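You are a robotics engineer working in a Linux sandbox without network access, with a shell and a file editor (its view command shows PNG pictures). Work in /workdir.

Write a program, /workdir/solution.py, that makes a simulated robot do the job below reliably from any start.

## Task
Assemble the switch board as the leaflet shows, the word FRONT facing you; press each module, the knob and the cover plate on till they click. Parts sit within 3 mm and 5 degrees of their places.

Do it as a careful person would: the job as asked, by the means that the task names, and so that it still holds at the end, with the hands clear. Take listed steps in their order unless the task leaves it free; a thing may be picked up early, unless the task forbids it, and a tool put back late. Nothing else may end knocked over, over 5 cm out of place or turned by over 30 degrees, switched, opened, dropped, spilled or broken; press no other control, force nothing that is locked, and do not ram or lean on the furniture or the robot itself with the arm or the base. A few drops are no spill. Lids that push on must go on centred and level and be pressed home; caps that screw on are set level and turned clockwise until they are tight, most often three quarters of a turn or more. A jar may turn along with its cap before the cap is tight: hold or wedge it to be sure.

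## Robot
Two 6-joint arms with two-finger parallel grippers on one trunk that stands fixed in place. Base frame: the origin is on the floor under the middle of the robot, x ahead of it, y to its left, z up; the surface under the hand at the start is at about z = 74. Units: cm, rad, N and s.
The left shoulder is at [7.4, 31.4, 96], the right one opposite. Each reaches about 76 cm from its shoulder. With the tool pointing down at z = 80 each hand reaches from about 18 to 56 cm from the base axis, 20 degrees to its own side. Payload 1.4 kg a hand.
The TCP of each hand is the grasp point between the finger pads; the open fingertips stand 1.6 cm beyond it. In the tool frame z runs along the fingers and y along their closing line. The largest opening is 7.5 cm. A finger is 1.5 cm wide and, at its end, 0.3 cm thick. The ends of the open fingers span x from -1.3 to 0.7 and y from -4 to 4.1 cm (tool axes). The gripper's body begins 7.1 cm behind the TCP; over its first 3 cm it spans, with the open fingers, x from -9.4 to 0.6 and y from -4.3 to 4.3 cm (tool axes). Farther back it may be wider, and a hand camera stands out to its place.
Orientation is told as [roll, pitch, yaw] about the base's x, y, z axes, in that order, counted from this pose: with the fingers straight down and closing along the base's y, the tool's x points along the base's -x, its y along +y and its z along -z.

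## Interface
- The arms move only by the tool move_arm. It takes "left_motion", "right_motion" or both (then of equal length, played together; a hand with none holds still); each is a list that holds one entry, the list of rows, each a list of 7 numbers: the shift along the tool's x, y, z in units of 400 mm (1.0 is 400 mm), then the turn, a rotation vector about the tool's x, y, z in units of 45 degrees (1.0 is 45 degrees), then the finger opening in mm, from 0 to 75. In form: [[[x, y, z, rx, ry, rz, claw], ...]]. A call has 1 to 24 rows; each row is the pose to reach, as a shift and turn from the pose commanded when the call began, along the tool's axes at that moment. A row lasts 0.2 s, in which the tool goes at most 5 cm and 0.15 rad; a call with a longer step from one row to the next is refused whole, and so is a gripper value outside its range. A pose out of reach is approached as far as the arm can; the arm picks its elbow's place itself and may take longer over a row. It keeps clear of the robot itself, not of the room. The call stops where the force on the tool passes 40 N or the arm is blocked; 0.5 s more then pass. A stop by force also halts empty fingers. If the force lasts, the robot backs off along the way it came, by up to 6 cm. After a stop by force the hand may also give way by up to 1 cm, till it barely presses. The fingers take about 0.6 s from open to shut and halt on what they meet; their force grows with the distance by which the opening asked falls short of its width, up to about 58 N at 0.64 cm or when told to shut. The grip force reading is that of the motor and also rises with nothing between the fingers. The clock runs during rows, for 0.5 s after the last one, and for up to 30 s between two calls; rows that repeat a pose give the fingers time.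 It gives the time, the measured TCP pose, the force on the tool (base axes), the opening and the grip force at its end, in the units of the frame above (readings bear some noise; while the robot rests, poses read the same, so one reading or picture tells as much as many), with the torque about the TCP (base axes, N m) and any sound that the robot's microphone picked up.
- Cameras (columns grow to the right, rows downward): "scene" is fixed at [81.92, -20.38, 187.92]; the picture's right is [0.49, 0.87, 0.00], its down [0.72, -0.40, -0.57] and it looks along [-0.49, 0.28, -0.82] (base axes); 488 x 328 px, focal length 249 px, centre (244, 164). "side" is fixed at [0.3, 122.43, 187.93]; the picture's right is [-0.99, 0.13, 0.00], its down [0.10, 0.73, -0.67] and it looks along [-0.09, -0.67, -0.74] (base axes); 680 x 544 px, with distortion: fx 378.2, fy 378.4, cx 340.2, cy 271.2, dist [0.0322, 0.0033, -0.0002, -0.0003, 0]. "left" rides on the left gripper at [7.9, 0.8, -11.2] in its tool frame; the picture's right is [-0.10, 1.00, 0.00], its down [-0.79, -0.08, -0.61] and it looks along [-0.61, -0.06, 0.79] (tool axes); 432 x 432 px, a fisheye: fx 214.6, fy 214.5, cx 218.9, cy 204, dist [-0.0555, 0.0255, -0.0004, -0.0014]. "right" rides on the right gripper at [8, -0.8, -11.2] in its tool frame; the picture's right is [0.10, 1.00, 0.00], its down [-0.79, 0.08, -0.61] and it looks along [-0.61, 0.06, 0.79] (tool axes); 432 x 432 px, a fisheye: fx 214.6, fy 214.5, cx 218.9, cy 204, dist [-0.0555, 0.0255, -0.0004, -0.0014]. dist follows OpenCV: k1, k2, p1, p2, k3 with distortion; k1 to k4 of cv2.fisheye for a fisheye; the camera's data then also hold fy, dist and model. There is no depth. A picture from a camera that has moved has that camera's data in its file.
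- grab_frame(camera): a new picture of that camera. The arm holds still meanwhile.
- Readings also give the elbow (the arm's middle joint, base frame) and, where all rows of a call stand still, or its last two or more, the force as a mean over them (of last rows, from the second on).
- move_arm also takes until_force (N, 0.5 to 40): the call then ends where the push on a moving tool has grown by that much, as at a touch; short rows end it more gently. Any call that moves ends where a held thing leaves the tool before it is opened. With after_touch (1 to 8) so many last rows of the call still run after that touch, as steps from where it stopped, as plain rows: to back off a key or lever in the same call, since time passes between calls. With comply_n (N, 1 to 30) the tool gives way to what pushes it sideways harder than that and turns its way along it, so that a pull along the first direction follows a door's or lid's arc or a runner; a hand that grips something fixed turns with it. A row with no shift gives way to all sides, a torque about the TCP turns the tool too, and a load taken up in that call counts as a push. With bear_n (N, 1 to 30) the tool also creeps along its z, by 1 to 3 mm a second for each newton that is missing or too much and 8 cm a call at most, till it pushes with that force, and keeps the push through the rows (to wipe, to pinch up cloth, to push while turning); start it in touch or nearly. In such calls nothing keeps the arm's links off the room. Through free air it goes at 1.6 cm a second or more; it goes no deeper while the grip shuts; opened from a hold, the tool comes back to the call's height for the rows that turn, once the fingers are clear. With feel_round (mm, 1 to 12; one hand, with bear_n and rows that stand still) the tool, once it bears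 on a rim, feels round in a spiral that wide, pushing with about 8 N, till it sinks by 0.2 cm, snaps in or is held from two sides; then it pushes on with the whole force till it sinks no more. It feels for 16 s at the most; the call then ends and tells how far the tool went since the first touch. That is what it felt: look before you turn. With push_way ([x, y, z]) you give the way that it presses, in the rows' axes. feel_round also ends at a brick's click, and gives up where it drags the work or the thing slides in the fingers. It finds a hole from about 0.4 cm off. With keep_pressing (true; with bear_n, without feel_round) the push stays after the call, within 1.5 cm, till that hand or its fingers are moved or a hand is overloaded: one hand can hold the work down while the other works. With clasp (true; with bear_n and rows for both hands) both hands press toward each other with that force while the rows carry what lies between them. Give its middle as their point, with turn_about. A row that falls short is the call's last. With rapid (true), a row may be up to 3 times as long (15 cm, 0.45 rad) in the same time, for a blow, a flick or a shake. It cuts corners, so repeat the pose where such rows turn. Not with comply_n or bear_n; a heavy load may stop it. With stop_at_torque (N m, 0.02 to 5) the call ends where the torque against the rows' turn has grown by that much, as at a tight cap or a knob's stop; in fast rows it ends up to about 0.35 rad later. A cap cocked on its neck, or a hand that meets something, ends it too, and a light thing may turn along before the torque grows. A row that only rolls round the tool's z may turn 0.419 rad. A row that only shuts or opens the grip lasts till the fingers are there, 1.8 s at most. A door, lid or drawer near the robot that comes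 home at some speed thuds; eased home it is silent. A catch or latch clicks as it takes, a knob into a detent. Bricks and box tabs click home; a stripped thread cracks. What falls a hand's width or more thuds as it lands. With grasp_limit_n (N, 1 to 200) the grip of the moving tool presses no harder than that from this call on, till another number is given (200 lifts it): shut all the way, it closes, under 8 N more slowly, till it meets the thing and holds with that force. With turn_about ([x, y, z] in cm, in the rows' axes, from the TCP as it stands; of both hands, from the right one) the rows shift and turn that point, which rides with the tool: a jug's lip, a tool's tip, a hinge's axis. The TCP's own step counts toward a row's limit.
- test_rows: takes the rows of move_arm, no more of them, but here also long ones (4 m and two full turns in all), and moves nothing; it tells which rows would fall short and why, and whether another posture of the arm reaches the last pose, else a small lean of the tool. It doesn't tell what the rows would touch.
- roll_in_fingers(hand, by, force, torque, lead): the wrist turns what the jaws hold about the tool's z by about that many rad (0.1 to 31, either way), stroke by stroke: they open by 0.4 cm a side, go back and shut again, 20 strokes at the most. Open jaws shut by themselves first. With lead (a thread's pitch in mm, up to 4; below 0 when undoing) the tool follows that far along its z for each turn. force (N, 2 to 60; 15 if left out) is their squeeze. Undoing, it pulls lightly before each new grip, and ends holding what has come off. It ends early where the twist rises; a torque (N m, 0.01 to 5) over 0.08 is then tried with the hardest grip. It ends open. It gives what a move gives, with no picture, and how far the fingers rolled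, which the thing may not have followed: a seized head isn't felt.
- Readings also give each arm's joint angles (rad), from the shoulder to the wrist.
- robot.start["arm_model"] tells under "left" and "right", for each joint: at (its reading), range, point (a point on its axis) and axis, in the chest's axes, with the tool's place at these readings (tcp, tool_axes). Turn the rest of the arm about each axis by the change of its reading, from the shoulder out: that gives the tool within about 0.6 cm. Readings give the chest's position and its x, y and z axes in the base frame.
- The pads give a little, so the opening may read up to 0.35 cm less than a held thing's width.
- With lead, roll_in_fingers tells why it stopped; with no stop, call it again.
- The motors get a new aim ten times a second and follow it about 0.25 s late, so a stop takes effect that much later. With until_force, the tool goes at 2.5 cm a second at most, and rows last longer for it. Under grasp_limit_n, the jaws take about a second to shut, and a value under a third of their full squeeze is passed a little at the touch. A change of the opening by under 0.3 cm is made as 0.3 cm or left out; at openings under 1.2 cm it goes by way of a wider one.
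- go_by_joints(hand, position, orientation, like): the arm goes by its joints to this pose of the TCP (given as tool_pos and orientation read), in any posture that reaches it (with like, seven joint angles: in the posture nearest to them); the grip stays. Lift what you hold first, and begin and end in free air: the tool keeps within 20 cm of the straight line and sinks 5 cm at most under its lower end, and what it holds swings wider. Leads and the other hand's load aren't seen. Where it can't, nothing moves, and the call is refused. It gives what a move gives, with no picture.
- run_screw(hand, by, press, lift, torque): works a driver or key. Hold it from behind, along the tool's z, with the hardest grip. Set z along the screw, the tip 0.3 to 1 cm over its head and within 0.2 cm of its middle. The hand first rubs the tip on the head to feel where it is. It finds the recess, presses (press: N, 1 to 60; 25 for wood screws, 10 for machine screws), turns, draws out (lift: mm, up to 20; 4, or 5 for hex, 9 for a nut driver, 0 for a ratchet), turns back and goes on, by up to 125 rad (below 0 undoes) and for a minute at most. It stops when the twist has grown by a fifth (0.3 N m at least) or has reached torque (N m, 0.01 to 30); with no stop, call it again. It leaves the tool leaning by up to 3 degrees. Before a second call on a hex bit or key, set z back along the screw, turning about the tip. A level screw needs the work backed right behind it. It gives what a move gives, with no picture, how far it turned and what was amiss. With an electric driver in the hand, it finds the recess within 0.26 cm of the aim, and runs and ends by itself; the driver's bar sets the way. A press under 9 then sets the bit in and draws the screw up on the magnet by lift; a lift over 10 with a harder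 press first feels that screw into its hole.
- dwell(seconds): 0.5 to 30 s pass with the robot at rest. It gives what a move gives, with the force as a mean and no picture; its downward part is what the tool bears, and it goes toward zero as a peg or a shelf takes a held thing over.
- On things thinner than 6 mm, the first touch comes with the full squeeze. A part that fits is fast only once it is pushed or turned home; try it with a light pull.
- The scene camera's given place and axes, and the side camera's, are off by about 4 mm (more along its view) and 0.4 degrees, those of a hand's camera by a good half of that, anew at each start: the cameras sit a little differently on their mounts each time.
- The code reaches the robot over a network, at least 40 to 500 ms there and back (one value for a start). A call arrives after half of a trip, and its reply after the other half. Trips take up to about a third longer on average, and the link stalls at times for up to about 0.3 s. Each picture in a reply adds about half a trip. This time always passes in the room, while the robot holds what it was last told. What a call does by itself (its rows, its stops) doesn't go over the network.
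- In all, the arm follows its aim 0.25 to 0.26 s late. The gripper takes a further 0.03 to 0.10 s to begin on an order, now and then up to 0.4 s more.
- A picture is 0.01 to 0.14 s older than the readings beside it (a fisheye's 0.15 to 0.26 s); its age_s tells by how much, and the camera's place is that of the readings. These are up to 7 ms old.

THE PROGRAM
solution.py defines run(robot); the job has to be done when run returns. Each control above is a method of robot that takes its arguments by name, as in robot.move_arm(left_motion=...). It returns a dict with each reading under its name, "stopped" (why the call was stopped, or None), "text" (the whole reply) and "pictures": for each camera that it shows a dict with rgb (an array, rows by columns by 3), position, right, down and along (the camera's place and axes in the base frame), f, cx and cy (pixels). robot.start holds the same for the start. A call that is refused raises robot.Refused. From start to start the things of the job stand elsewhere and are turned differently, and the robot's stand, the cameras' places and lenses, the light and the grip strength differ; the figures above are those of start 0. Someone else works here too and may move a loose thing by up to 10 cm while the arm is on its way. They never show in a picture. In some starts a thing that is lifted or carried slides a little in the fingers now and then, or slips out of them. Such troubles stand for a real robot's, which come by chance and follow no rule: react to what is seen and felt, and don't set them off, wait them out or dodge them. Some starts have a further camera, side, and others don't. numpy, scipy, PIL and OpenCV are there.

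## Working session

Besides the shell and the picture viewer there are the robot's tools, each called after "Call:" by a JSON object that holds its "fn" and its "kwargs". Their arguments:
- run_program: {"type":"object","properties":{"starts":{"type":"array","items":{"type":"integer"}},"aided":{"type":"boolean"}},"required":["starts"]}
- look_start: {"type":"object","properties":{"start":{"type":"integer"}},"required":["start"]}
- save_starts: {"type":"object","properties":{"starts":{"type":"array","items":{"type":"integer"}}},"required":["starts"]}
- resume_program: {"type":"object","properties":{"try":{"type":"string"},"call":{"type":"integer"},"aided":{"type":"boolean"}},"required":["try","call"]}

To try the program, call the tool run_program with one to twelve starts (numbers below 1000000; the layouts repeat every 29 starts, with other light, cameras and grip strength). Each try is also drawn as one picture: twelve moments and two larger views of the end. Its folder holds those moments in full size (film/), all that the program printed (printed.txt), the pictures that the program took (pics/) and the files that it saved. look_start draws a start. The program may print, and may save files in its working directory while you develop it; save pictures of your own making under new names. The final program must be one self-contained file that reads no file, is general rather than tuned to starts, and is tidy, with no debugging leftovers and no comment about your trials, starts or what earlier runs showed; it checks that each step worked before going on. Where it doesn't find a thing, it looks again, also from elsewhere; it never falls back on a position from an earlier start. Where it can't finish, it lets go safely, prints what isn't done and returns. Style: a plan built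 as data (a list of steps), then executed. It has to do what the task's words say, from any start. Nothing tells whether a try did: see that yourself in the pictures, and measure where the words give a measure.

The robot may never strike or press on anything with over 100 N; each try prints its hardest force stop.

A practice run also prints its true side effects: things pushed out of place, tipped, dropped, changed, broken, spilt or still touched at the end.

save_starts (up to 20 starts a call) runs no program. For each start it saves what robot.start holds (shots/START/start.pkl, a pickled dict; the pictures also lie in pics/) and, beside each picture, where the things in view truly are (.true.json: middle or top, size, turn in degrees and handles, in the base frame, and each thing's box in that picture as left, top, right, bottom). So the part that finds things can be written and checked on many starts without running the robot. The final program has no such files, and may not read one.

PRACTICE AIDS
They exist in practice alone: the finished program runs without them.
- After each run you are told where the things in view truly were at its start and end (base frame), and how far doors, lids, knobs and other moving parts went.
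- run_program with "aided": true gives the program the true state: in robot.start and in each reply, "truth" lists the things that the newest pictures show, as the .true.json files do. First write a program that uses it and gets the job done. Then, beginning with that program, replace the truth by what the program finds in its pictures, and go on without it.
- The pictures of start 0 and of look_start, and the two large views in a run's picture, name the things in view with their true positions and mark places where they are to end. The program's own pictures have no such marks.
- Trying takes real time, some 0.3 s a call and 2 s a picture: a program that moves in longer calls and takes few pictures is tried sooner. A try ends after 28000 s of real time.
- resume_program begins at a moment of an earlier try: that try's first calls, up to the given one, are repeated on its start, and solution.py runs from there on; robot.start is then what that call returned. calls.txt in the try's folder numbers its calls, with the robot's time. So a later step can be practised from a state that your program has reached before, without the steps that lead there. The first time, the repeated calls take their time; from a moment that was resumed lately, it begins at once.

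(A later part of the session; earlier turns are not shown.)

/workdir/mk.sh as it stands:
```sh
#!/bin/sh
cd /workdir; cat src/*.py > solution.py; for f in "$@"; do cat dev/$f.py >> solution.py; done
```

```bash
cd /workdir && ./mk.sh spy && cat src/a_geometry.py src/b_parts.py
```

```text
import cmath
import functools
import math
import re
from collections import Counter, namedtuple
from dataclasses import dataclass

import cv2
import numpy as np
from scipy.linalg import block_diag
from scipy.spatial.transform import Rotation

# ---------------------------------------------------------------- geometry (cm, degrees)

X, Y, Z = np.eye(3)
FINGERS_DOWN = np.diag([-1.0, 1.0, -1.0])


def turn(vector):
    """The rotation matrix of a rotation vector (rad)."""
    return cv2.Rodrigues(np.asarray(vector, float))[0]


def turn_vector(rotation):
    sine = 0.5 * (rotation - rotation.T)[[2, 0, 1], [1, 2, 0]]
    angle = math.atan2(np.linalg.norm(sine), (np.trace(rotation) - 1) / 2)
    return sine / np.sinc(angle / math.pi) if angle < 3 else Rotation.from_matrix(rotation).as_rotvec()


def square(matrix):
    """The rotation nearest to a matrix."""
    left, _, right = np.linalg.svd(matrix)
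    return left @ right


def about(axis, degrees):
    return turn(np.asarray(axis) * math.radians(degrees))


def pose(rotation=None, place=(0, 0, 0)):
    matrix = np.eye(4)
    if rotation is not None:
        matrix[:3, :3] = rotation
    matrix[:3, 3] = place
    return matrix


def inverse(matrix):
    return pose(matrix[:3, :3].T, -matrix[:3, :3].T @ matrix[:3, 3])


def apply(matrix, points):
    return np.asarray(points, float) @ matrix[:3, :3].T + matrix[:3, 3]


def shifted(matrix, shift):
    return pose(matrix[:3, :3], matrix[:3, 3] + shift)


def turned(matrix, rotation, pivot):
    """A pose after a rotation about a point."""
    return pose(rotation @ matrix[:3, :3], pivot + rotation @ (matrix[:3, 3] - pivot))


def difference(a, b):
    """The shift and the turn (rad) that lead from pose b to pose a."""
    return np.r_[a[:3, 3] - b[:3, 3], turn_vector(a[:3, :3] @ b[:3, :3].T)]


def nudged(matrix, change):
    return pose(square(turn(change[3:]) @ matrix[:3, :3]), matrix[:3, 3] + change[:3])


def blend(a, b, share):
    return nudged(a, share * difference(b, a))


def apart(a, b):
    """Distance and angle between two poses."""
    change = difference(a, b)
    return float(np.linalg.norm(change[:3])), math.degrees(np.linalg.norm(change[3:]))


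def heading(vector):
    return math.degrees(math.atan2(vector[1], vector[0]))


def wrap(degrees, period=360):
    return (degrees + period / 2) % period - period / 2


def unit(vectors):
    return vectors / np.maximum(np.linalg.norm(vectors, axis=-1, keepdims=True), 1e-9)


def reach2d(a, b):
    return math.hypot(a[0] - b[0], a[1] - b[1])


# ---------------------------------------------------------------- the things of the job

WHITE, RED, GREEN, BLACK, DARK, CREAM, SHADE, TEAL, BROWN, WOOD = range(10)
Solid = namedtuple("Solid", "low high paint round")
Grip = namedtuple("Grip", "point axis width depths")


@dataclass(eq=False)
class Kind:
    name: str
    shape: "Shape"
    rests: list
    symmetry: int
    grips: list
    usual_rests: int = 1


def box(width, length, bottom, top, paint, x=0.0, y=0.0):
    return Solid((x - width / 2, y - length / 2, bottom), (x + width / 2, y + length / 2, top), paint, False)


def disc(diameter, bottom, top, paint, x=0.0, y=0.0):
    return box(diameter, diameter, bottom, top, paint, x, y)._replace(round=True)


def outline(solid, spacing):
    """Points along a solid's edges, with the edges' directions."""
    low, high = np.array(solid.low), np.array(solid.high)
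    levels = (high[2],) if high[2] - low[2] < 0.05 else (low[2], high[2])
    if solid.round:
        radius = (high[0] - low[0]) / 2
        angles = np.linspace(0, 2 * math.pi, max(8, int(7 * radius / spacing)), endpoint=False)
        ring = np.c_[np.cos(angles), np.sin(angles), 0 * angles]
        return np.vstack([np.c_[radius * ring + [*(low + high)[:2] / 2, z], np.cross(Z, ring)] for z in levels])
    lines = []
    for axis in range(len(levels) + 1):
        spans = [(low[0], high[0]), (low[1], high[1]), levels]
        count = max(1, int((high[axis] - low[axis]) / spacing))
        spans[axis] = low[axis] + (high[axis] - low[axis]) * (np.arange(count) + 0.5) / count
        points = np.stack(np.meshgrid(*spans), -1).reshape(-1, 3)
        lines.append(np.c_[points, np.tile(np.eye(3)[axis], (len(points), 1))])
    return np.vstack(lines)


class Shape:
    """A rigid thing made of boxes and upright cylinders; SHADE patches stand for holes."""

    def __init__(self, solids, spacing=0.25, bulk=None):
        self.solids, self.bulk = solids, Shape(bulk) if bulk else self
        self.low, self.high, self.paint, self.round = (np.array(column) for column in zip(*solids))
        self.bounds = np.array([self.low.min(0), self.high.max(0)])
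        self.middle = self.bounds.mean(0)
        self.radius = np.linalg.norm(self.bounds[1] - self.middle)
        self.points, self.tangents = np.hsplit(np.vstack([outline(solid, spacing) for solid in solids]), 2)

    def cast(self, origin, rays):
        """Where rays first meet the shape: the distance, the solid and the axis of the face."""
        rays = np.where(np.abs(rays) < 1e-9, 1e-9, rays)
        a, b = ((corner - origin).T[:, :, None] / rays.T[:, None] for corner in (self.low, self.high))
        enter, leave = np.minimum(a, b), np.maximum(a, b)
        for index in np.flatnonzero(self.round):
            offset = (origin - (self.low[index] + self.high[index]) / 2)[:2]
            radius = (self.high[index, 0] - self.low[index, 0]) / 2
            level, along = (rays[:, :2] ** 2).sum(1), rays[:, :2] @ offset
            root = along ** 2 - level * (offset @ offset - radius ** 2)
            half = np.where(root > 0, np.sqrt(np.abs(root)), -1.0)
            enter[:2, index], leave[:2, index] = (-along - half) / level, (-along + half) / level
        near = enter.max(0)
        near = np.where((near < leave.min(0)) & (near > 0), near, np.inf)
        solid, ray = near.argmin(0), np.arange(len(rays))
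        return near[solid, ray], solid, enter[:, solid, ray].argmax(0)

    def distance(self, points):
        """How far points lie outside the shape."""
        half = (self.high - self.low) / 2
        beyond = np.abs(points[..., None, :] - self.low - half) - half
        radial = np.linalg.norm((beyond + half)[..., self.round, :2], axis=-1) - half[self.round, 0]
        beyond[..., self.round, :2] = np.stack([radial, np.minimum(radial, 0)], -1)
        outside = np.linalg.norm(np.maximum(beyond, 0), axis=-1) + np.minimum(beyond.max(-1), 0)
        holes = self.paint == SHADE
        in_hole = -beyond[..., holes, :2].max(-1).min(-1, initial=np.inf)
        return np.maximum(outside[..., ~holes].min(-1), in_hole)


TABLE = 74.0
PITCH, BACK_ROW, FRONT_ROW = 2.25, 3.85, -3.85
FRAME_TOP, BODY, HEAD_TOP, KNOB_TOP, COVER_TOP = 4.0, 2.2, 3.25, 1.7, 0.8
TRAY_FLOOR, RAILS, SHAFT = 0.4, 2.2, 0.95
SLOTS = [(-2.5, BACK_ROW, 1), (-1.5, BACK_ROW, 1), (-0.5, BACK_ROW, 1), (0.5, BACK_ROW, 1), (2, BACK_ROW, 2),
         (-2.5, FRONT_ROW, 1), (-1.5, FRONT_ROW, 1), (0, FRONT_ROW, 2), (1.5, FRONT_ROW, 1), (2.5, FRONT_ROW, 1)]
UPRIGHT, ON_SIDE, ON_END, ON_HEAD = np.eye(3), about(Y, 85), about(X, 83.5), about(Y, 180)


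def module_kind(name, pitches, paint, marks=(), symmetry=2):
    width, middle = pitches * PITCH - 0.06, (BODY + HEAD_TOP) / 2
    solids = [box(pitches * PITCH - 0.45, 4.0, 0, BODY, DARK), box(width, 4.5, BODY, HEAD_TOP, paint), *marks]
    grips = [Grip((0, 0, middle), Y, 4.5, (0.55, -0.1)), Grip((0, 0, middle), X, width, (0.55,)),
             Grip((0, 0, HEAD_TOP / 2), Z, HEAD_TOP + 0.1, (0.5, -0.1))]
    rests = [UPRIGHT, ON_SIDE, ON_SIDE.T, ON_END, ON_END.T, ON_HEAD]
    return Kind(name, Shape(solids, bulk=[box(width, 4.5, 0, HEAD_TOP + 0.1, DARK), *marks]), rests, symmetry, grips,
                3 if pitches == 1 else 1)


def knob_kind():
    solids = [disc(2.7, 0, KNOB_TOP, BLACK), disc(1.6, KNOB_TOP, KNOB_TOP + 0.01, WHITE)]
    grips = [Grip((0, 0, KNOB_TOP / 2), about(Z, angle) @ Y, 2.7, (0.3, -0.2, -0.55)) for angle in range(0, 180, 15)]
    grips.append(Grip((0, 0, KNOB_TOP / 2), Z, KNOB_TOP, (0.5,)))
    return Kind("knob", Shape(solids), [UPRIGHT, about(Y, 90), ON_HEAD], 24, grips)


def frame_kind():
    solids = [box(17, 15.2, 0, FRAME_TOP, CREAM)]
    solids += [box(pitches * PITCH - 0.3, 4.12, FRAME_TOP, FRAME_TOP + 0.01, SHADE, column * PITCH, row)
               for column, row, pitches in SLOTS]
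    grips = [Grip((0, -6.76, 3.2), Y, 1.69, (0.3,)), Grip((4.5, 6.76, 3.2), Y, 1.69, (0.3,))]
    grips += [Grip((x, row, 3.2), X, 1.9, (0.3,)) for x in (-7.55, 7.55) for row in (BACK_ROW, FRONT_ROW)]
    return Kind("frame", Shape(solids, 0.4), [UPRIGHT], 1, grips)


def cover_kind():
    solids = [box(2.41, 17, 0, COVER_TOP, BROWN, x) for x in (-8.19, 8.19)] + [box(14, 2.88, 0, COVER_TOP, BROWN)]
    solids += [box(14, 2.22, 0, COVER_TOP, BROWN, 0, y) for y in (-7.39, 7.39)]
    grips = [Grip((0, 0, COVER_TOP / 2), Y, 2.88, (0.1,))]
    grips += [Grip((x, row, COVER_TOP / 2), X, 2.41, (0.1,)) for x in (-8.19, 8.19) for row in (BACK_ROW, FRONT_ROW)]
    return Kind("cover", Shape(solids, 0.4), [UPRIGHT], 2, grips)


def tray_kind(name, width, length):
    solids = [box(width - 0.7, length - 0.7, 0, TRAY_FLOOR, TEAL)]
    solids += [box(0.35, length - 2, 0, 1.4, TEAL, side * (width - 0.35) / 2) for side in (-1, 1)]
    solids += [box(width - 2, 0.35, 0, 1.4, TEAL, 0, side * (length - 0.35) / 2) for side in (-1, 1)]
    return Kind(name, Shape(solids, 0.9), [UPRIGHT], 4 if width == length else 2, [])


WHITE_SWITCH = module_kind("white switch", 1, WHITE)
RED_SWITCH = module_kind("red switch", 1, RED)
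PILOT_LIGHT = module_kind("pilot light", 1, GREEN)
BLANK = module_kind("blank", 1, BLACK)
REGULATOR = module_kind("fan regulator", 2, WHITE, [disc(0.55, HEAD_TOP, 4.3, DARK)])
OUTLET = module_kind("outlet", 2, WHITE, [disc(size, HEAD_TOP, HEAD_TOP + 0.01, DARK, x, y) for size, x, y in
                                          ((0.7, 0, 1.17), (0.5, -0.95, -0.87), (0.5, 0.95, -0.87))], 1)
KNOB, FRAME, COVER = knob_kind(), frame_kind(), cover_kind()
MODULE_TRAY, COVER_TRAY = tray_kind("module tray", 27, 25), tray_kind("cover tray", 25, 25)
TRAYS, SQUARE_MODULES = [MODULE_TRAY, COVER_TRAY], [REGULATOR, OUTLET]
PARTS = [WHITE_SWITCH, RED_SWITCH, PILOT_LIGHT, BLANK, REGULATOR, OUTLET, KNOB]

RESTING = (0.8, 0.8, 0.03, 0.003, 0.003, 0.15)
IN_HAND = (0.025, 0.15, 0.3, 0.02, 0.08, 0.02)
ANYHOW = (0.5, 0.5, 0.8, 0.06, 0.06, 0.1)
ANYWHERE = (4.0, 4.0, 0.03, 0.003, 0.003, 0.3)


class Thing:
    """A thing, where it is taken to be, and how far a picture may change that (cm, rad)."""

    def __init__(self, kind, place=None, slack=RESTING, shape=None):
        self.kind, self.pose, self.slack, self.shape = kind, place, slack, shape or kind.shape

    def at(self, place):
        return Thing(self.kind, place, self.slack, self.shape)

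    @property
    def middle(self):
        return apply(self.pose, self.shape.middle)


def resting(kind, rotation, spot, floor):
    """The pose of a thing that lies on a floor with its middle over a spot."""
    middle = rotation @ kind.shape.middle
    return pose(rotation, (spot[0] - middle[0], spot[1] - middle[1], floor - (kind.shape.points @ rotation[2]).min()))
```

```bash
cd /workdir && cat src/d0_kinematics.py src/d1_arm.py src/e_grasp.py dev/spy.py
```

```text
# ---------------------------------------------------------------- arms

JOINTS = [0, 1, 3, 4, 5, 6]
ELBOW_NEARLY_STRAIGHT = 0.5


class Kinematics:
    """One arm: a swing, three pitch joints in one plane, a sideways bend and a roll."""

    def __init__(self, start, side):
        model, chest = start["arm_model"][side], np.array(start["chest position"])
        self.home = np.array(model["at"])[JOINTS]
        self.limits = np.array(model["range"])[JOINTS]
        self.limits[2, 0] = ELBOW_NEARLY_STRAIGHT
        self.points = np.array(model["point"])[JOINTS] + chest
        self.axes = unit(np.array(model["axis"])[JOINTS])
        self.home_tool = pose(square(np.array(model["tool_axes"]).T), np.array(model["tcp"]) + chest)
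        self.base, self.ahead = self.points[0], np.cross(self.axes[1], Z)
        wrist = self.points[5] + self.axes[5] * ((self.points[4] - self.points[5]) @ self.axes[5])
        self.wrist = apply(inverse(self.home_tool), wrist)
        self.links = [self.in_plane(link) for link in np.diff([*self.points[:4], wrist], axis=0)]

    def in_plane(self, vector):
        return complex(vector @ self.ahead, vector[2])

    def chain(self, angles):
        """The tool's pose, and its motion (shift, turn) for each joint."""
        moved, points, axes = np.eye(4), [], []
        for point, axis, change in zip(self.points, self.axes, angles - self.home):
            points.append(apply(moved, point))
            axes.append(moved[:3, :3] @ axis)
            moved = moved @ turned(np.eye(4), turn(axis * change), point)
        tool = moved @ self.home_tool
        return tool, np.hstack([np.cross(axes, tool[:3, 3] - points), axes]).T

    def tool(self, angles):
        return self.chain(angles)[0]

    def angles(self, tool):
        """The joint angles for a pose of the tool; the elbow is straight where the arm is too short."""
        shoulder, upper, fore, hand = self.links
        wrist = apply(tool, self.wrist) - self.base
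        swing = wrap(heading(wrist) - heading(self.ahead))
        back = about(Z, -swing)
        change = back @ tool[:3, :3] @ self.home_tool[:3, :3].T
        roll_axis, side = change @ self.axes[5], self.axes[1]
        bend = math.asin(side @ self.axes[5]) - math.asin(min(1, max(-1, side @ roll_axis)))
        pitch = cmath.phase(self.in_plane(roll_axis) / self.in_plane(self.axes[5]))
        span = self.in_plane(back @ wrist) - shoulder - hand * cmath.rect(1, pitch)
        cosine = (abs(span) ** 2 - abs(upper) ** 2 - abs(fore) ** 2) / (2 * abs(upper * fore))
        elbow = -math.acos(min(1, max(-1, cosine))) - cmath.phase(fore / upper)
        lift = cmath.phase(span / (upper + fore * cmath.rect(1, elbow)))
        rest = turn(-self.axes[4] * bend) @ turn(side * pitch) @ change
        roll = turn_vector(rest) @ self.axes[5]
        angles = self.home + [math.radians(swing) * self.axes[0, 2], -lift, -elbow, lift + elbow - pitch, bend, roll]
        middle = self.limits.mean(1)
        return middle + wrap(angles - middle, 2 * math.pi)

    def margin(self, angles):
        """How far the joints stay from the ends of their ranges (rad)."""
        return np.minimum(angles - self.limits[:, 0], self.limits[:, 1] - angles).min()


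class Trouble(Exception):
    """A step did not go as it should."""


WIDE_OPEN = 7.5
JOINT_STIFFNESS = np.array([80, 80, 80, 10, 10, 10])
JOINT_FRICTION = np.array([0.006, 0.012, -0.010, 0.009, -0.009, 0.009])
FADING = (1, 1, -0.85, -0.85, 0.65, 0.65, -0.45, -0.45, 0.25, 0)
POSTURE_ERROR = np.diag(np.square([0.25, 0.25, 0.25, 0.012, 0.012, 0.012]))
READING_ERRORS = np.diag(np.square([0.008, 0.009, 0.016, 0.056, 0.02, 0.033, 0.4, 0.4, 0.4]))


class Arm:
    """Moves one hand. Poses are true ones: the errors of the joints' readings are learnt from pictures."""

    def __init__(self, robot, side):
        self.robot, self.side, self.reply = robot, side, robot.start
        self.model = Kinematics(robot.start, side)
        self.aim, self.opening = self.reading, WIDE_OPEN
        self.mount = inverse(self.reading) @ camera_reading(robot.start["pictures"][side])
        self.wood = wood_tone(robot.start["pictures"][side])
        offsetting = np.eye(9)
        offsetting[6:, :6] = -self.model.chain(self.model.angles(pose(FINGERS_DOWN, (44, self.model.base[1], 85))))[1][:3]
        self.errors, self.errors_spread = np.zeros(9), offsetting @ READING_ERRORS @ offsetting.T
        self.local_error, self.clicks = None, 0

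    @property
    def reading(self):
        rotation = Rotation.from_euler("xyz", self.reply[self.side + "_orientation"]).as_matrix()
        return pose(rotation @ FINGERS_DOWN, self.reply[self.side + "_tool_pos"])

    @property
    def gap(self):
        return self.reply[self.side + "_finger_gap"]

    @property
    def tool(self):
        return self.true_pose(self.reading)

    def tool_at(self, angles):
        """The hand's true pose at some joint readings; the errors are six joints' offsets and a shift."""
        tool = shifted(self.model.tool(angles + self.errors[:6]), self.errors[6:])
        return tool if self.local_error is None else tool @ self.local_error

    def true_pose(self, reading):
        return self.tool_at(self.model.angles(reading))

    def angles(self, tool):
        """The joint readings at which the hand truly has this pose."""
        tool = tool if self.local_error is None else tool @ inverse(self.local_error)
        return self.model.angles(shifted(tool, -self.errors[6:])) - self.errors[:6]

    def margin(self, tool):
        return self.model.margin(self.angles(tool))

    def view(self):
        picture = self.robot.grab_frame(camera=self.side)["pictures"][self.side]
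        tool = self.true_pose(camera_reading(picture) @ inverse(self.mount))
        return View(picture, self.mount, tool, self.gap, self.wood)

    def doubt(self, tool):
        """How unsure a pose of the hand is, and how that goes with the errors of the readings."""
        motion = np.c_[self.model.chain(self.angles(tool) + self.errors[:6])[1], np.eye(6, 3)]
        shared = self.errors_spread @ motion.T * (self.local_error is None)
        return motion @ shared + POSTURE_ERROR, shared

    def learn(self, expected, found, spread):
        """Take in that a picture shows the hand at another pose than was expected."""
        angles, (before, shared) = self.angles(expected), self.doubt(expected)
        gain = shared @ np.linalg.inv(before)
        self.errors = self.errors + gain @ difference(found, expected)
        self.errors_spread = self.errors_spread - 0.7 * gain @ (before - spread) @ gain.T
        self.local_error = None
        self.local_error = inverse(self.tool_at(angles)) @ found

    def send(self, path, **options):
        """Play joint angles as rows, one every 0.2 s."""
        for first in range(0, len(path), 24):
            places, rows = [self.model.tool(angles) for angles in path[first:first + 24]], []
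            for place in places:
                step = inverse(self.aim) @ place
                rows.append([*step[:3, 3] / 40, *turn_vector(step[:3, :3]) / (math.pi / 4), 10 * self.opening])
            self.reply = self.robot.move_arm(**{self.side + "_motion": [np.array(rows).tolist()]}, **options)
            self.aim = self.reading if self.reply["stopped"] else places[-1]
            self.clicks += bool(re.search("heard:.*(snap|click)", self.reply["text"]))
            if self.reply["stopped"]:
                raise Trouble(f"the {self.side} arm stopped: {self.reply['stopped']}")

    def eased(self, waypoints, pace=1.0):
        """Rows that lead from the present aim through waypoints, starting and ending gently."""
        waypoints = np.array([self.model.angles(self.aim), *waypoints])
        places = [self.model.tool(angles) for angles in waypoints]
        rows = [max(*np.divide(apart(a, b), (4.2, 7.2)), np.abs(change).max() / 0.15, 1e-6) / pace
                for a, b, change in zip(places, places[1:], np.diff(waypoints, axis=0))]
        progress = np.r_[0, np.cumsum(rows)]
        time = np.linspace(0, 1, math.ceil(1.5 * progress[-1]) + 2)[1:]
        wanted = progress[-1] * time ** 2 * (3 - 2 * time)
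        return list(np.array([np.interp(wanted, progress, column) for column in waypoints.T]).T)

    def line(self, start, goal):
        """Joint angles along the straight way to a pose."""
        if self.margin(goal) < 0:
            raise Trouble(f"a pose is out of the {self.side} arm's reach")
        return [self.angles(blend(start, goal, share)) for share in (0.25, 0.5, 0.75, 1)]

    def move(self, *goals, pace=0.4, shake=0.0):
        """Go straight from pose to pose; a fading shake at the end frees the joints from their friction."""
        starts = (self.true_pose(self.aim), *goals)
        path = self.eased([angles for start, goal in zip(starts, goals) for angles in self.line(start, goal)], pace)
        ending = FADING if shake else (0, 0)
        self.send(path + [path[-1] + shake * share * JOINT_FRICTION for share in ending])

    def go_on(self, *goals, pace=0.3):
        """Go on from pose to pose, aiming off by as much as the joints trail at present."""
        trail = self.model.angles(self.aim) - self.model.angles(self.reading)
        lines = [self.line(start, goal) for start, goal in zip((self.tool, *goals), goals)]
        path = self.eased(np.vstack(lines) + trail, pace)
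        self.send(path + path[-1:] * 2)

    def set_fingers(self, opening):
        self.opening = min(opening, WIDE_OPEN)
        self.send([self.model.angles(self.aim)] * 4)

    def rise(self, height):
        """Go straight up, as far as the arm reaches."""
        goals = [shifted(self.tool, share * height * Z) for share in (1, 0.8, 0.6, 0.4, 0.2)]
        self.move(next((goal for goal in goals if self.margin(goal) > 0), goals[-1]))

    def ease_off(self):
        """Stay where the hand is, and press no more."""
        self.send(self.eased([self.model.angles(self.reading)], 0.5))

    def press(self, tool, forces):
        """Press straight down over a pose, harder and harder; tells whether something clicked."""
        clicks = self.clicks
        for force in forces:
            angles = self.angles(shifted(tool, (self.tool[2, 3] - tool[2, 3]) * Z))
            angles -= force * self.model.chain(angles)[1][2] / 100 / JOINT_STIFFNESS
            self.send(self.eased([angles], 0.3) + [angles])
            if self.clicks > clicks:
                break
        self.move(shifted(tool, (self.tool[2, 3] - tool[2, 3]) * Z))
        return self.clicks > clicks

# ---------------------------------------------------------------- choosing grasps and ways

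Hold = namedtuple("Hold", "tool width merit")
Move = namedtuple("Move", "merit arm hold opening target")
Margins = namedtuple("Margins", "floor things joints")
MARGINS = [Margins(0.3, 0.5, 0.2), Margins(0.25, 0.3, 0.14), Margins(0.08, 0.1, 0.08)]
HOVER = 5.0
PLAYS = (2.2, 1.4, 0.9)
WORK_AREA_END = 72.0
APPROACH_ANGLES = [sign * angle for angle in (0, 10, 20, 30, 40, 55, 65, 75, 85) for sign in (1, -1)][1:]


def hold_of(grip, sign, angle, depth, merit=0.0):
    """The tool's pose on a thing: closing along a grip's axis, the fingertips some depth past its point."""
    way = about(grip.axis, angle) @ (X if grip.axis[2] else -Z)
    axes = np.array([np.cross(sign * grip.axis, way), sign * grip.axis, way]).T
    return Hold(pose(axes, grip.point + axes @ (0.1, 0, depth - FINGERTIP)), grip.width, merit)


def all_holds(kind):
    return [hold_of(grip, sign, angle + half_turn, depth, depth - grip.depths[0])
            for grip in kind.grips for depth in grip.depths
            for sign in (1, -1) for angle in APPROACH_ANGLES for half_turn in (0, 180)]


@functools.cache
def hand_points(gap):
    """Points on the fingers, the gripper's body and the camera, and the room that each one needs."""
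    points = [(x, y, -7.1) for x in np.linspace(-9.6, 0.6, 5) for y in np.linspace(-4.3, 4.3, 5)]
    for side in (-1, 1):
        sections = finger_sections(gap, side)
        for lower, upper, spacing in zip(sections, sections[1:], (0.5, 0.75, 1, 1.6)):
            for section in np.linspace(lower, upper, round(1.6 / spacing), endpoint=False):
                count = 2 + int(np.ptp(section[:, 0]) / spacing)
                points += list(np.linspace(section[:2], section[2:], count).reshape(-1, 3))
    points = np.array([*points, (8.5, 0, -11.7), (4, 0, -11.7)])
    return points, 0.05 * (FINGERTIP - points[:, 2]) + 1.5 * (points[:, 0] > 8)


def room(tools, gap, things, load=None, floor=TABLE):
    """For each pose of the tool, how far the hand and its load keep from the table and the things."""
    points, needs = hand_points(round(gap, 1))
    if load is not None:
        points, needs = np.vstack([points, load]), np.r_[needs, np.full(len(load), 0.7)]
    tools = np.asarray(tools)
    points = points @ tools[:, :3, :3].transpose(0, 2, 1) + tools[:, None, :3, 3]
    distance = np.minimum(points[..., 2] - floor, WORK_AREA_END - points[..., 0])
    for thing in things:
        local = apply(inverse(thing.pose), points)
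        near = (np.abs(local - thing.shape.middle) < thing.shape.bounds[1] - thing.shape.middle + 3).all(-1)
        if near.any():
            distance[near] = np.minimum(distance[near], thing.shape.bulk.distance(local[near]))
    return (distance - needs).min(1)


class Router:
    """Finds a way for a thing, on which it is set down and taken anew as often as need be.

    The way ends with the thing at a goal pose or, where last holds are given, in one of them."""

    def __init__(self, kind, others, arms, margins, goal=None, last_holds=()):
        self.kind, self.others, self.arms, self.margins, self.goal = kind, others, arms, margins, goal
        self.holds, self.last_count = [*last_holds, *all_holds(kind)], len(last_holds)
        self.tools = np.array([hold.tool for hold in self.holds])

    def from_above(self, place):
        """Which holds close sideways and come from above."""
        up = place[2, :3] @ self.tools[:, :3, :3]
        return (np.abs(up[:, 1]) < 0.2) & (up[:, 0] > -0.87) & (up[:, 0] < 0.6) & (up[:, 2] < 0)

    def rate(self, arm, place, numbers):
        """Merit and opening of those holds that the arm can take on the thing at a place."""
        by_width, rated = {}, {}
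        for number in numbers:
            tool = place @ self.tools[number]
            margin = arm.margin(tool)
            margin = min(margin, arm.margin(shifted(tool, HOVER * Z))) if margin > self.margins.joints else margin
            if margin > self.margins.joints:
                by_width.setdefault(self.holds[number].width, []).append((number, tool, margin))
        trays = [thing for thing in self.others if not thing.kind.grips]
        loose = [Thing(self.kind, place), *(thing for thing in self.others if thing.kind.grips)]
        for width, group in by_width.items():
            for opening in (min(width + play, WIDE_OPEN) for play in PLAYS):
                tools = [tool for _, tool, _ in group]
                rooms = zip(room(tools, opening, trays), room(tools, opening, loose, floor=0)) if group else ()
                for (number, tool, margin), (below, beside) in zip(group, rooms):
                    merit = (self.holds[number].merit + 2 * min(below, 0.6) + 3 * min(beside, 0.9)
                             + 2 * min(margin, 0.45) - 1.5 * tool[2, 2])
                    if below > self.margins.floor and beside > self.margins.things:
                        rated[number] = max((merit, opening), rated.get(number, ()))
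        return rated

    def best_move(self, place, targets):
        """The best move to one of the targets, given as (pose, merit); with no targets, into a last hold."""
        for arm in self.arms if targets else self.arms[:1]:
            fitting = [self.from_above(target) for target, _ in targets] or [np.arange(len(self.holds)) < self.last_count]
            starts = self.rate(arm, place, np.flatnonzero(self.from_above(place) & np.any(fitting, axis=0)))
            best = sorted(starts, key=lambda number: -starts[number][0])[:40]
            moves = [] if targets else [Move(starts[n][0], arm, self.holds[n], starts[n][1], None) for n in best]
            for (target, worth), fits in zip(targets, fitting):
                moves += [Move(starts[n][0] + (merit + worth) / 2, arm, self.holds[n], starts[n][1], target)
                          for n, (merit, _) in self.rate(arm, target, [n for n in best if fits[n]]).items()]
            if moves:
                return max(moves, key=lambda move: move.merit)
        return None

    def first_move(self, place, spot):
        """The first move of the shortest way by a spot on the table, or None."""
        targets, rests = [] if self.goal is None else [(self.goal, 0)], list(self.kind.rests)
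        while not (move := self.best_move(place, targets)) and spot:
            stations = [(number, resting(self.kind, about(Z, yaw) @ rest, spot, TABLE))
                        for number, rest in enumerate(rests) for yaw in range(0, 360, 30)]
            onward = [(number, station, self.best_move(station, targets)) for number, station in stations
                      if keeps_clear(Thing(self.kind, station), self.others)]
            targets = [(station, move.merit) for _, station, move in onward if move]
            rests = [rest for number, rest in enumerate(rests) if not any(n == number and m for n, _, m in onward)]
            if not targets:
                return None
        return move


def keeps_clear(thing, others):
    points = apply(thing.pose, thing.shape.points[::3])
    return all(other.shape.distance(apply(inverse(other.pose), points)).min() > 0.5 for other in others
               if reach2d(other.middle, thing.middle) < other.shape.radius + thing.shape.radius + 1)


def travel(arm, goal, things, load=None, pace=0.9):
    """Go to a pose through free air, in an arch that is high enough."""
    arm.local_error = None
    if arm.margin(goal) < 0:
        raise Trouble(f"a pose is out of the {arm.side} arm's reach")
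    start, shares = arm.true_pose(arm.aim), np.linspace(0, 1, 17)[1:]
    by_joints = [arm.angles(start) + share * (arm.angles(goal) - arm.angles(start)) for share in shares]
    turns = [arm.tool_at(angles)[:3, :3] for angles in by_joints]
    wanted, ways = min(1.0, 0.8 * room([start, goal], arm.opening, things, load).min()), []
    for arch in (0, 1.5, 3, 5, 8, 12):
        way = []
        for share, rotation, plain in zip(shares, turns, by_joints):
            lift = arch * min(1, 5 * share, 5 * (1 - share))
            angles = arm.angles(pose(rotation, (1 - share) * start[:3, 3] + share * goal[:3, 3] + lift * Z))
            way.append(angles if arm.model.margin(angles) > 0 else plain)
        clear = room([arm.tool_at(angles) for angles in way], arm.opening, things, load).min()
        ways.append((clear, way))
        if clear >= wanted:
            break
    path = arm.eased(max(ways, key=lambda entry: entry[0])[1], pace)
    arm.send(path + [path[-1]] * 2)


import pickle,time
np.set_printoptions(suppress=True,precision=2,linewidth=200)
LOGF=open('log.txt','w'); REC=open('looks.pkl','wb'); SPY=[]; VERBOSE=[]
def log(*a): print('%4.0f'%SPY[0].clock,*a,file=LOGF,flush=True)
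def extra(r): return [l for l in r['text'].split('\n') if not l.startswith(('left_','right_','chest','clock','truth','left joints','right joints'))]
def six(M): return np.r_[M[:3,3],np.degrees(turn_vector(M[:3,:3]))]
class Spy:
    def __init__(s,robot): s.r=robot; s.start=robot.start; s.Refused=robot.Refused; s.truth=None; s.pic=None; s.clock=0; s.n=0; s.calls=0; SPY.append(s)
    def __getattr__(s,n):
        f=getattr(s.r,n)
        def g(**k):
            s.calls+=1; r=f(**k); s.clock=r.get('clock',s.clock)
            if n=='grab_frame': s.pic=r['pictures'][k['camera']]; s.truth=r.get('truth')
            if n=='move_arm' and (extra(r) or r['stopped'] or VERBOSE): log('   call',s.calls,r['stopped'],extra(r),r[('left' if 'left_motion' in k else 'right')+'_ft_force'])
            return r
        return g
def _state(things): return [(t.kind.name,t.pose.copy(),t.slack,None if t.shape is t.kind.shape else [tuple(x) for x in t.shape.solids]) for t in things]
def _wrap(cls,name,f):
    old=getattr(cls,name); setattr(cls,name,lambda *a,**k:f(old,*a,**k))
def _look(old,B,arm,trust_grip=False):
    S=SPY[0]; was=list(B.things); rec=dict(side=arm.side,mount=arm.mount,wood=arm.wood,tool=arm.tool,gap=arm.gap,before=_state(was),reading=arm.reading,errors=arm.errors.copy(),spread=arm.errors_spread.copy(),first=arm.local_error is None,trust=trust_grip,in_hand=B.in_hand,held=was.index(B.held) if B.held else None,expected={k.name:n for k,n in B.expected.items()})
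    v=old(B,arm,trust_grip); pic=dict(S.pic); pic['rgb']=cv2.imencode('.png',pic['rgb'][:280])[1]
    rec.update(pic=pic,truth=S.truth,tool2=v.tool.copy(),after=_state(B.things),clock=S.clock,call=S.calls); pickle.dump(rec,REC); REC.flush()
    ch=['-%s%s'%(t.kind.name,t.middle[:2].round()) for t in was if t not in B.things]+['+%s%s'%(t.kind.name,t.middle[:2].round()) for t in B.things if t not in was]
    d=apart(rec['tool'],v.tool)
    if ch or d[0]>1 or d[1]>3: log('  look#%d'%S.n,'hand %.1f %.1f'%d,*ch)
    S.n+=1; return v
_wrap(Watch,'look',_look)
def _pick(old,B,t,mv):
    log('pick?',t.kind.name,t.middle.round(1),'up',t.pose[2,:3].round(1),mv.arm.side,'tilt %.0f'%math.degrees(math.asin((t.pose@mv.hold.tool)[2,0])),'w',mv.hold.width,'open %.1f'%mv.opening,'merit %.1f'%mv.merit,'last' if mv.target is None else mv.target[:2,3],'#%d call %d'%(SPY[0].n,SPY[0].calls))
    ok=old(B,t,mv); log('   ',ok,mv.arm.gap,six(B.in_hand@mv.hold.tool) if ok else ''); return ok
_wrap(Bench,'pick',_pick)
def _recover(old,B):
    import sys; log('RECOVER #%d call %d'%(SPY[0].n,SPY[0].calls)); return old(B)
_wrap(Bench,'recover',_recover)
def _trouble(s,*a): log('TROUBLE',*a); Exception.__init__(s,*a)
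Trouble.__init__=_trouble
def _press(old,arm,tool,forces):
    n=SPY[0].calls; r=old(arm,tool,forces); log('press',r,SPY[0].calls-n-1,six(inverse(tool)@arm.tool)); return r
_wrap(Arm,'press',_press)
_off=off_place
def off_place(bench,thing,step):
    log('   off#%d'%(SPY[0].n-1),six(inverse(bench.board.pose@step.place)@thing.pose)); return _off(bench,thing,step)
def _mount(old,B,t,place):
    log('MOUNT',t.kind.name,six(inverse(B.board.pose@place)@t.pose),'board',six(B.board.pose)[[0,1,5]],'#%d call %d'%(SPY[0].n,SPY[0].calls)); return old(B,t,place)
_wrap(Bench,'mount',_mount)
_run=run
def run(robot):
    t0=time.process_time(); _run(Spy(robot)); log('END cpu %.0f'%(time.process_time()-t0))
```

Call:
{"fn": "run_program", "kwargs": {"starts": [30]}}

```text
start 30: the program ran to its end; ended at 1147 s after 656 calls; force stops 0; side effects: none; picture: runs/017_start30/film.png
truly, at the start (base frame, cm): switch board frame middle [46.1, -3.1, 76.0], turned 177.0 degrees; white switch module middle [52.8, 24.8, 76.1], turned -90.0 degrees; white switch module middle [44.6, 30.8, 76.1], turned -90.0 degrees; black blank module middle [41.7, 39.0, 75.0], turned 104.0 degrees; white switch module middle [50.7, 11.3, 75.5], turned 79.0 degrees; fan regulator module middle [61.0, 29.8, 76.5], turned -90.0 degrees; green pilot light module middle [44.6, 12.8, 76.0], turned -90.0 degrees; red switch module middle [52.8, 18.8, 76.1], turned -90.0 degrees; three-pin outlet module middle [61.0, 21.3, 76.0], turned -90.0 degrees; white switch module middle [47.9, 17.8, 75.5], turned 13.0 degrees; black blank module middle [43.3, 23.3, 75.4], turned -98.0 degrees; round fan knob middle [62.8, 13.4, 75.2], turned -36.0 degrees; brown cover plate middle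 [52.5, -29.3, 76.6], turned -87.0 degrees; module tray middle [52.8, 21.8, 74.7], turned -90.0 degrees; cover tray middle [52.5, -29.3, 75.1], turned -87.0 degrees
truly, at the end (base frame, cm): switch board frame middle [29.8, 2.9, 76.0], turned -92.0 degrees; white switch module middle [33.7, 6.2, 77.6], turned 88.0 degrees; white switch module middle [33.8, 8.4, 77.6], turned 88.0 degrees; black blank module middle [25.8, -2.6, 77.4], turned 88.0 degrees; white switch module middle [33.6, 1.7, 77.5], turned 88.0 degrees; fan regulator module middle [33.5, -1.7, 78.0], turned 88.0 degrees; green pilot light module middle [26.1, 8.6, 77.5], turned -92.0 degrees; red switch module middle [26.0, 6.4, 77.5], turned 88.0 degrees; three-pin outlet module middle [26.0, 3.0, 77.5], turned -92.0 degrees; white switch module middle [25.8, -0.4, 77.6], turned 88.0 degrees; black blank module middle [33.7, 3.9, 77.5], turned 89.0 degrees; round fan knob middle [33.5, -1.7, 80.0], turned -112.0 degrees; brown cover plate middle [29.7, 2.9, 79.1], turned -91.0 degrees; cover tray middle [52.5, -29.3, 75.1], turned -87.0 degrees; yellow t-shirt middle [40.4, 71.7, 76.8], its own corners (two of the hem, then the upper outer ends) [[38.1, 66.6, 74.1], [32.6, 76.8, 74.2], [32.2, 76.1, 74.2], [45.1, 69.3, 74.1]], the middle of its top edge [46.2, 76.5, 74.5], 19% lying open; module tray middle [52.8, 21.8, 74.7], turned -90.0 degrees
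Stopped, as the cover did not click. Not done: cover
```

```bash
cd /workdir && cat runs/017_start30/log.txt | cut -c1-200 | tail -150
```

```text
   6   look#0 hand 0.1 0.2 +frame[46. -4.] +white switch[48. 17.] +blank[42. 39.] +outlet[62. 21.] +fan regulator[62. 29.] +blank[44. 23.] +white switch[51. 11.] +white switch[45. 31.] +pilot light[45
  32   look#4 hand 0.1 0.7 +cover[ 53. -29.]
  37   look#5 hand 0.4 1.9 -white switch[48. 17.] +white switch[47. 18.]
  37 pick? frame [45.8 -3.3 76. ] up [0. 0. 1.] left tilt -20 w 1.9 open 4.1 merit 8.2 [30.83  3.  ] #6 call 16
  63     True 1.89 [-0.06 -0.14  0.02  0.18 -0.11  0.23]
  76 pick? white switch [44.7 30.4 76. ] up [-0. -0.  1.] left tilt 0 w 4.5 open 6.7 merit 6.3 last #13 call 37
  91     True 4.41 [ 0.03 -0.14  0.08  0.04 -0.51  0.24]
 114    off#20 [ 0.16  0.01  1.35 -0.19  0.59 -0.43]
 120    off#20 [ 0.14  0.02  1.32 -0.28  0.56 -0.39]
 129    call 66 None ['heard: snap'] [-0.3, -0.9, 21.0]
 131 press True 4 [ 0.07  0.05 -0.59 -0.25  0.    0.12]
 133 MOUNT white switch [ 0.05 -0.03 -0.03  0.15 -0.3  -0.57] board [ 30.1    2.88 -90.02] #22 call 69
 133 pick? white switch [53.1 24.5 76. ] up [ 0. -0.  1.] left tilt -0 w 4.5 open 6.7 merit 6.3 last #22 call 69
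 152     True 4.41 [-0.07 -0.12 -0.07  0.46 -0.67 -0.19]
 175    off#29 [ 0.15  0.03  1.33  0.02 -0.18  0.33]
 181    off#29 [ 0.13  0.08  1.32 -0.03 -0.13  0.36]
 190    call 98 None ['heard: snap'] [-1.0, -1.1, 22.5]
 192 press True 4 [ 0.18 -0.48 -0.62  0.75  0.36 -0.12]
 194 MOUNT white switch [ 0.03 -0.   -0.03 -0.35  0.08 -0.05] board [ 30.11   2.88 -90.62] #31 call 101
 194 pick? blank [43.5 23.1 75.5] up [-1.   0.   0.1] left tilt -10 w 3.35 open 5.6 merit 14.3 [30.21 28.6 ] #31 call 101
 208     True 3.21 [ 0.07 -0.16 -0.04 -0.07 -0.06  0.23]
 219 pick? blank [31.1 29.9 75. ] up [-1.   0.   0.1] left tilt 30 w 4.5 open 6.7 merit 11.6 [31.02 30.  ] #37 call 117
 238     True 4.52 [-0.51  0.02  1.17 -0.37 -0.22  0.5 ]
 255 pick? blank [30.4 30.1 75.6] up [ 0. -0.  1.] left tilt -0 w 4.5 open 6.7 merit 6.3 last #44 call 137
 268     True 4.41 [ 0.06 -0.12 -0.1   0.39 -1.66 -0.11]
 284    off#51 [ 0.12 -0.01  1.41  0.17 -0.53  0.38]
 290    off#51 [ 0.12 -0.01  1.36  0.06 -0.51  0.44]
 298    call 163 None ['heard: snap'] [-1.0, 0.8, 19.4]
 300 press True 3 [-0.03  0.06 -0.32 -0.2  -0.1   0.05]
 302 MOUNT blank [ 0.02  0.01 -0.05  0.58 -0.75  0.11] board [ 30.09   2.65 -90.59] #53 call 166
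 302 pick? white switch [50.8 10.9 75.5] up [-1.   0.   0.1] left tilt -10 w 3.35 open 5.6 merit 13.6 [31.02 31.62] #53 call 166
 317     True 3.41 [ 0.22 -0.06 -0.03 -0.01  0.34 -0.3 ]
 329 pick? white switch [31.1 29.9 75. ] up [-1.  -0.   0.1] left tilt 30 w 4.5 open 6.7 merit 11.6 [30.68 30.  ] #59 call 182
 344     True 4.41 [-0.08 -0.14  0.29 -0.06  2.49  0.12]
 360 pick? white switch [30.5 30.3 75.6] up [0. 0. 1.] left tilt -0 w 4.5 open 6.7 merit 6.3 last #65 call 200
 373     True 4.41 [-0.   -0.13 -0.05  0.06 -1.92  0.2 ]
 389    off#72 [ 0.12 -0.    1.41  0.23 -0.13  0.12]
 395    off#72 [ 0.1  -0.02  1.39  0.18 -0.1   0.16]
 404    call 227 None ['heard: snap'] [0.6, -1.0, 24.6]
 406 press True 4 [ 0.02  0.12 -0.57 -0.41 -0.21  0.03]
 408 MOUNT white switch [ 0.02 -0.01 -0.    0.65 -0.25  0.01] board [ 30.09   2.62 -90.55] #74 call 230
 408 pick? fan regulator [61.1 29.5 76.5] up [-0.  0.  1.] left tilt -20 w 4.44 open 6.6 merit 12.3 [30.65 30.  ] #74 call 230
 424     True 4.36 [-0.07 -0.15 -0.12 -0.06  0.84  0.1 ]
 437 pick? fan regulator [30.5 29.9 76.2] up [0. 0. 1.] left tilt 0 w 4.5 open 6.7 merit 6.3 last #80 call 247
 452     True 4.41 [-0.02 -0.15 -0.25  0.05  0.21 -0.06]
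 470    off#87 [ 0.5  -0.06  2.22  0.7  -0.61 -0.46]
 482    off#91 [-0.1   0.03  0.85  0.55  0.96  0.31]
 489    off#91 [-0.13  0.06  0.82  0.5   1.03  0.35]
 495    call 283 None ['heard: snap'] [0.2, -1.5, 16.2]
 497 press True 2 [ 0.23 -0.22 -0.31  0.44  0.56 -0.12]
 499 MOUNT fan regulator [ 0.2   0.06 -0.32  0.71  0.01 -0.72] board [ 29.87   2.49 -91.49] #93 call 286
 499 pick? pilot light [44.7 12.3 76. ] up [ 0. -0.  1.] left tilt 0 w 4.5 open 6.7 merit 6.3 last #93 call 286
 511     True 4.41 [ 0.01 -0.12  0.12  0.23 -1.47 -0.17]
 527    off#100 [-0.07  0.04  1.49  0.14  0.2   0.16]
 533    off#100 [-0.09  0.06  1.47  0.06  0.22  0.22]
 542    call 313 None ['heard: snap'] [0.3, -1.4, 22.7]
 544 press True 4 [-0.15  0.08 -0.46 -0.3  -0.34  0.04]
 546 MOUNT pilot light [ 0.06  0.01 -0.05  0.72  0.07 -0.21] board [ 29.75   2.5  -91.34] #102 call 316
 546 pick? red switch [53.  18.5 76. ] up [-0. -0.  1.] left tilt -10 w 2.19 open 4.4 merit 12.6 [30.45 30.  ] #102 call 316
 561     True 2.09 [ 0.15 -0.14 -0.12 -0.26  0.5  -0.16]
 575 pick? red switch [30.4 30.  75.6] up [-0. -0.  1.] left tilt 0 w 4.5 open 6.7 merit 6.3 last #108 call 334
 590     True 4.41 [ 0.07 -0.14 -0.21 -0.05 -1.57  0.24]
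 609    off#115 [ 0.08  0.02  1.36  0.21 -0.19 -0.6 ]
 615    off#115 [ 0.03  0.04  1.32  0.19 -0.21 -0.55]
 624    call 362 None ['heard: snap'] [0.7, 0.4, 21.6]
 626 press True 4 [-0.07  0.23 -0.58 -0.62 -0.06 -0.16]
 628 MOUNT red switch [ 0.01  0.03  0.12  0.6  -1.63 -0.74] board [ 29.73   2.4  -91.33] #117 call 365
 628 pick? outlet [61.3 21.  76. ] up [0. 0. 1.] left tilt -31 w 4.44 open 6.6 merit 12.3 [30.45 30.  ] #117 call 365
 646     True 4.36 [-0.24 -0.15 -0.17 -0.01 -0.7  -0.08]
 659 pick? outlet [30.6 30.1 75.6] up [0. 0. 1.] left tilt -0 w 4.5 open 6.7 merit 6.3 last #124 call 384
 674     True 4.42 [ 0.12 -0.17 -0.05  0.15 -0.13  0.15]
 690    off#131 [ 0.02 -0.03  0.66  0.19  0.17 -0.27]
 696    off#131 [-0.01 -0.02  0.63  0.09  0.22 -0.26]
 706    call 413 None ['heard: snap'] [-2.7, 1.2, 27.9]
 708 press True 5 [ 0.18 -0.17 -0.32  0.41  0.33 -0.2 ]
 710 MOUNT outlet [ 0.08  0.   -0.05  0.06  0.04  0.34] board [ 29.69   2.44 -91.53] #133 call 416
 710 pick? white switch [48.5 17.5 75.4] up [-1.   0.   0.1] left tilt -0 w 4.5 open 6.7 merit 15.2 [30.49 28.38] #133 call 416
 726     True 4.42 [-0.11  0.   -0.17  0.01  2.18  0.  ]
 740 pick? white switch [30.3 29.9 75. ] up [-1.  -0.   0.1] left tilt 30 w 4.5 open 6.7 merit 11.6 [30.49 30.  ] #139 call 434
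 759     True 4.42 [ 0.07 -0.15 -0.2  -0.31 -1.15  0.48]
 778 pick? white switch [30.7 30.  75.6] up [ 0. -0.  1.] left tilt -0 w 4.5 open 6.7 merit 6.3 last #145 call 452
 790     True 4.41 [ 0.13 -0.15 -0.25  0.31 -2.99 -0.06]
 810    off#152 [-0.03  0.03  1.69  0.38 -0.26 -0.05]
 816    off#152 [-0.08  0.02  1.67  0.25 -0.22  0.05]
 825    call 479 None ['heard: snap'] [0.0, -0.6, 22.9]
 827 press True 4 [ 0.03  0.09 -0.58 -0.29  0.25  0.14]
 829 MOUNT white switch [ 0.02 -0.04 -0.01  0.41  0.    0.22] board [ 29.7    2.29 -91.52] #154 call 482
 829 pick? blank [41.3 39.1 75. ] up [-1.   0.   0.1] left tilt 30 w 4.5 open 6.7 merit 11.0 [30.61 30.  ] #154 call 482
 843     True 4.41 [-0.09 -0.13  0.07  0.22  0.34 -0.08]
 861 pick? blank [30.8 30.1 75.6] up [-0.  0.  1.] left tilt 0 w 4.5 open 6.7 merit 6.3 last #160 call 499
 877     True 4.41 [-0.15 -0.13  0.05  0.26 -0.71 -0.07]
 902    off#168 [ 0.09 -0.01  1.44 -0.05 -0.71 -0.6 ]
 908    off#168 [ 0.04  0.01  1.41 -0.17 -0.64 -0.54]
 917    call 530 None ['heard: snap'] [-0.5, -0.4, 23.5]
 920 press True 4 [-0.01  0.13 -0.4  -0.31 -0.    0.03]
 922 MOUNT blank [-0.02 -0.02  0.01  0.32 -0.55 -0.2 ] board [ 29.72   2.21 -91.51] #170 call 533
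 922 pick? knob [63.8 12.7 75.2] up [ 0. -0.  1.] left tilt -30 w 2.7 open 4.9 merit 11.3 [30.57 30.  ] #170 call 533
 939     True 2.6 [-0.2  -0.17  0.11  0.02 -1.12  0.14]
 953 pick? knob [30.5 29.8 74.9] up [ 0. -0.  1.] left tilt -0 w 2.7 open 4.9 merit 6.2 last #177 call 552
 965     True 2.6 [ 0.04 -0.15 -0.13 -0.12  0.56 -0.  ]
 985    off#184 [-0.03  0.05  0.45  0.35  0.04 -0.04]
 991    off#184 [-0.07  0.06  0.44  0.33  0.06 -0.05]
 999    call 578 None ['heard: snap'] [0.6, -2.9, 21.8]
1002 press True 3 [-0.11  0.03 -0.23 -0.16 -0.07 -0.01]
1004 MOUNT knob [-0.    0.03 -0.12 -0.41 -0.12  0.08] board [ 29.8    2.29 -91.75] #186 call 581
1004 pick? cover [ 52.6 -30.2  76.6] up [-0. -0.  1.] right tilt 0 w 2.88 open 5.1 merit 6.3 last #186 call 581
1027     True 2.92 [ 0.06 -0.35 -0.09 -0.09  0.48  0.22]
1048    off#194 [ 0.07  0.14  0.99 -0.35  0.23 -0.16]
1054    off#194 [ 0.08 -0.01  1.02 -0.36  0.17 -0.17]
1069 press False 6 [ 0.16  0.18 -0.97  0.26  0.42 -0.06]
1071 TROUBLE the cover did not click
1071 RECOVER #196 call 617
1075    off#195 [ 0.2   0.1   1.08 -0.71  0.47 -0.32]
1091 press False 6 [ 0.23  0.02 -1.01  0.36  0.33  0.09]
1093 TROUBLE the cover did not click
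1093 RECOVER #197 call 629
1097    off#196 [ 0.21  0.12  1.03 -0.69  0.51 -0.18]
1113 press False 6 [ 0.23  0.16 -0.58  0.1   0.38 -0.11]
1115 TROUBLE the cover did not click
1115 RECOVER #198 call 641
1119    off#197 [ 0.28  0.14  0.66 -0.88 -3.86 -0.22]
1135 press False 6 [ 0.13  0.14 -0.54  0.17  0.04  0.14]
1137 TROUBLE the cover did not click
1137 RECOVER #199 call 653
1147 END cpu 63
```

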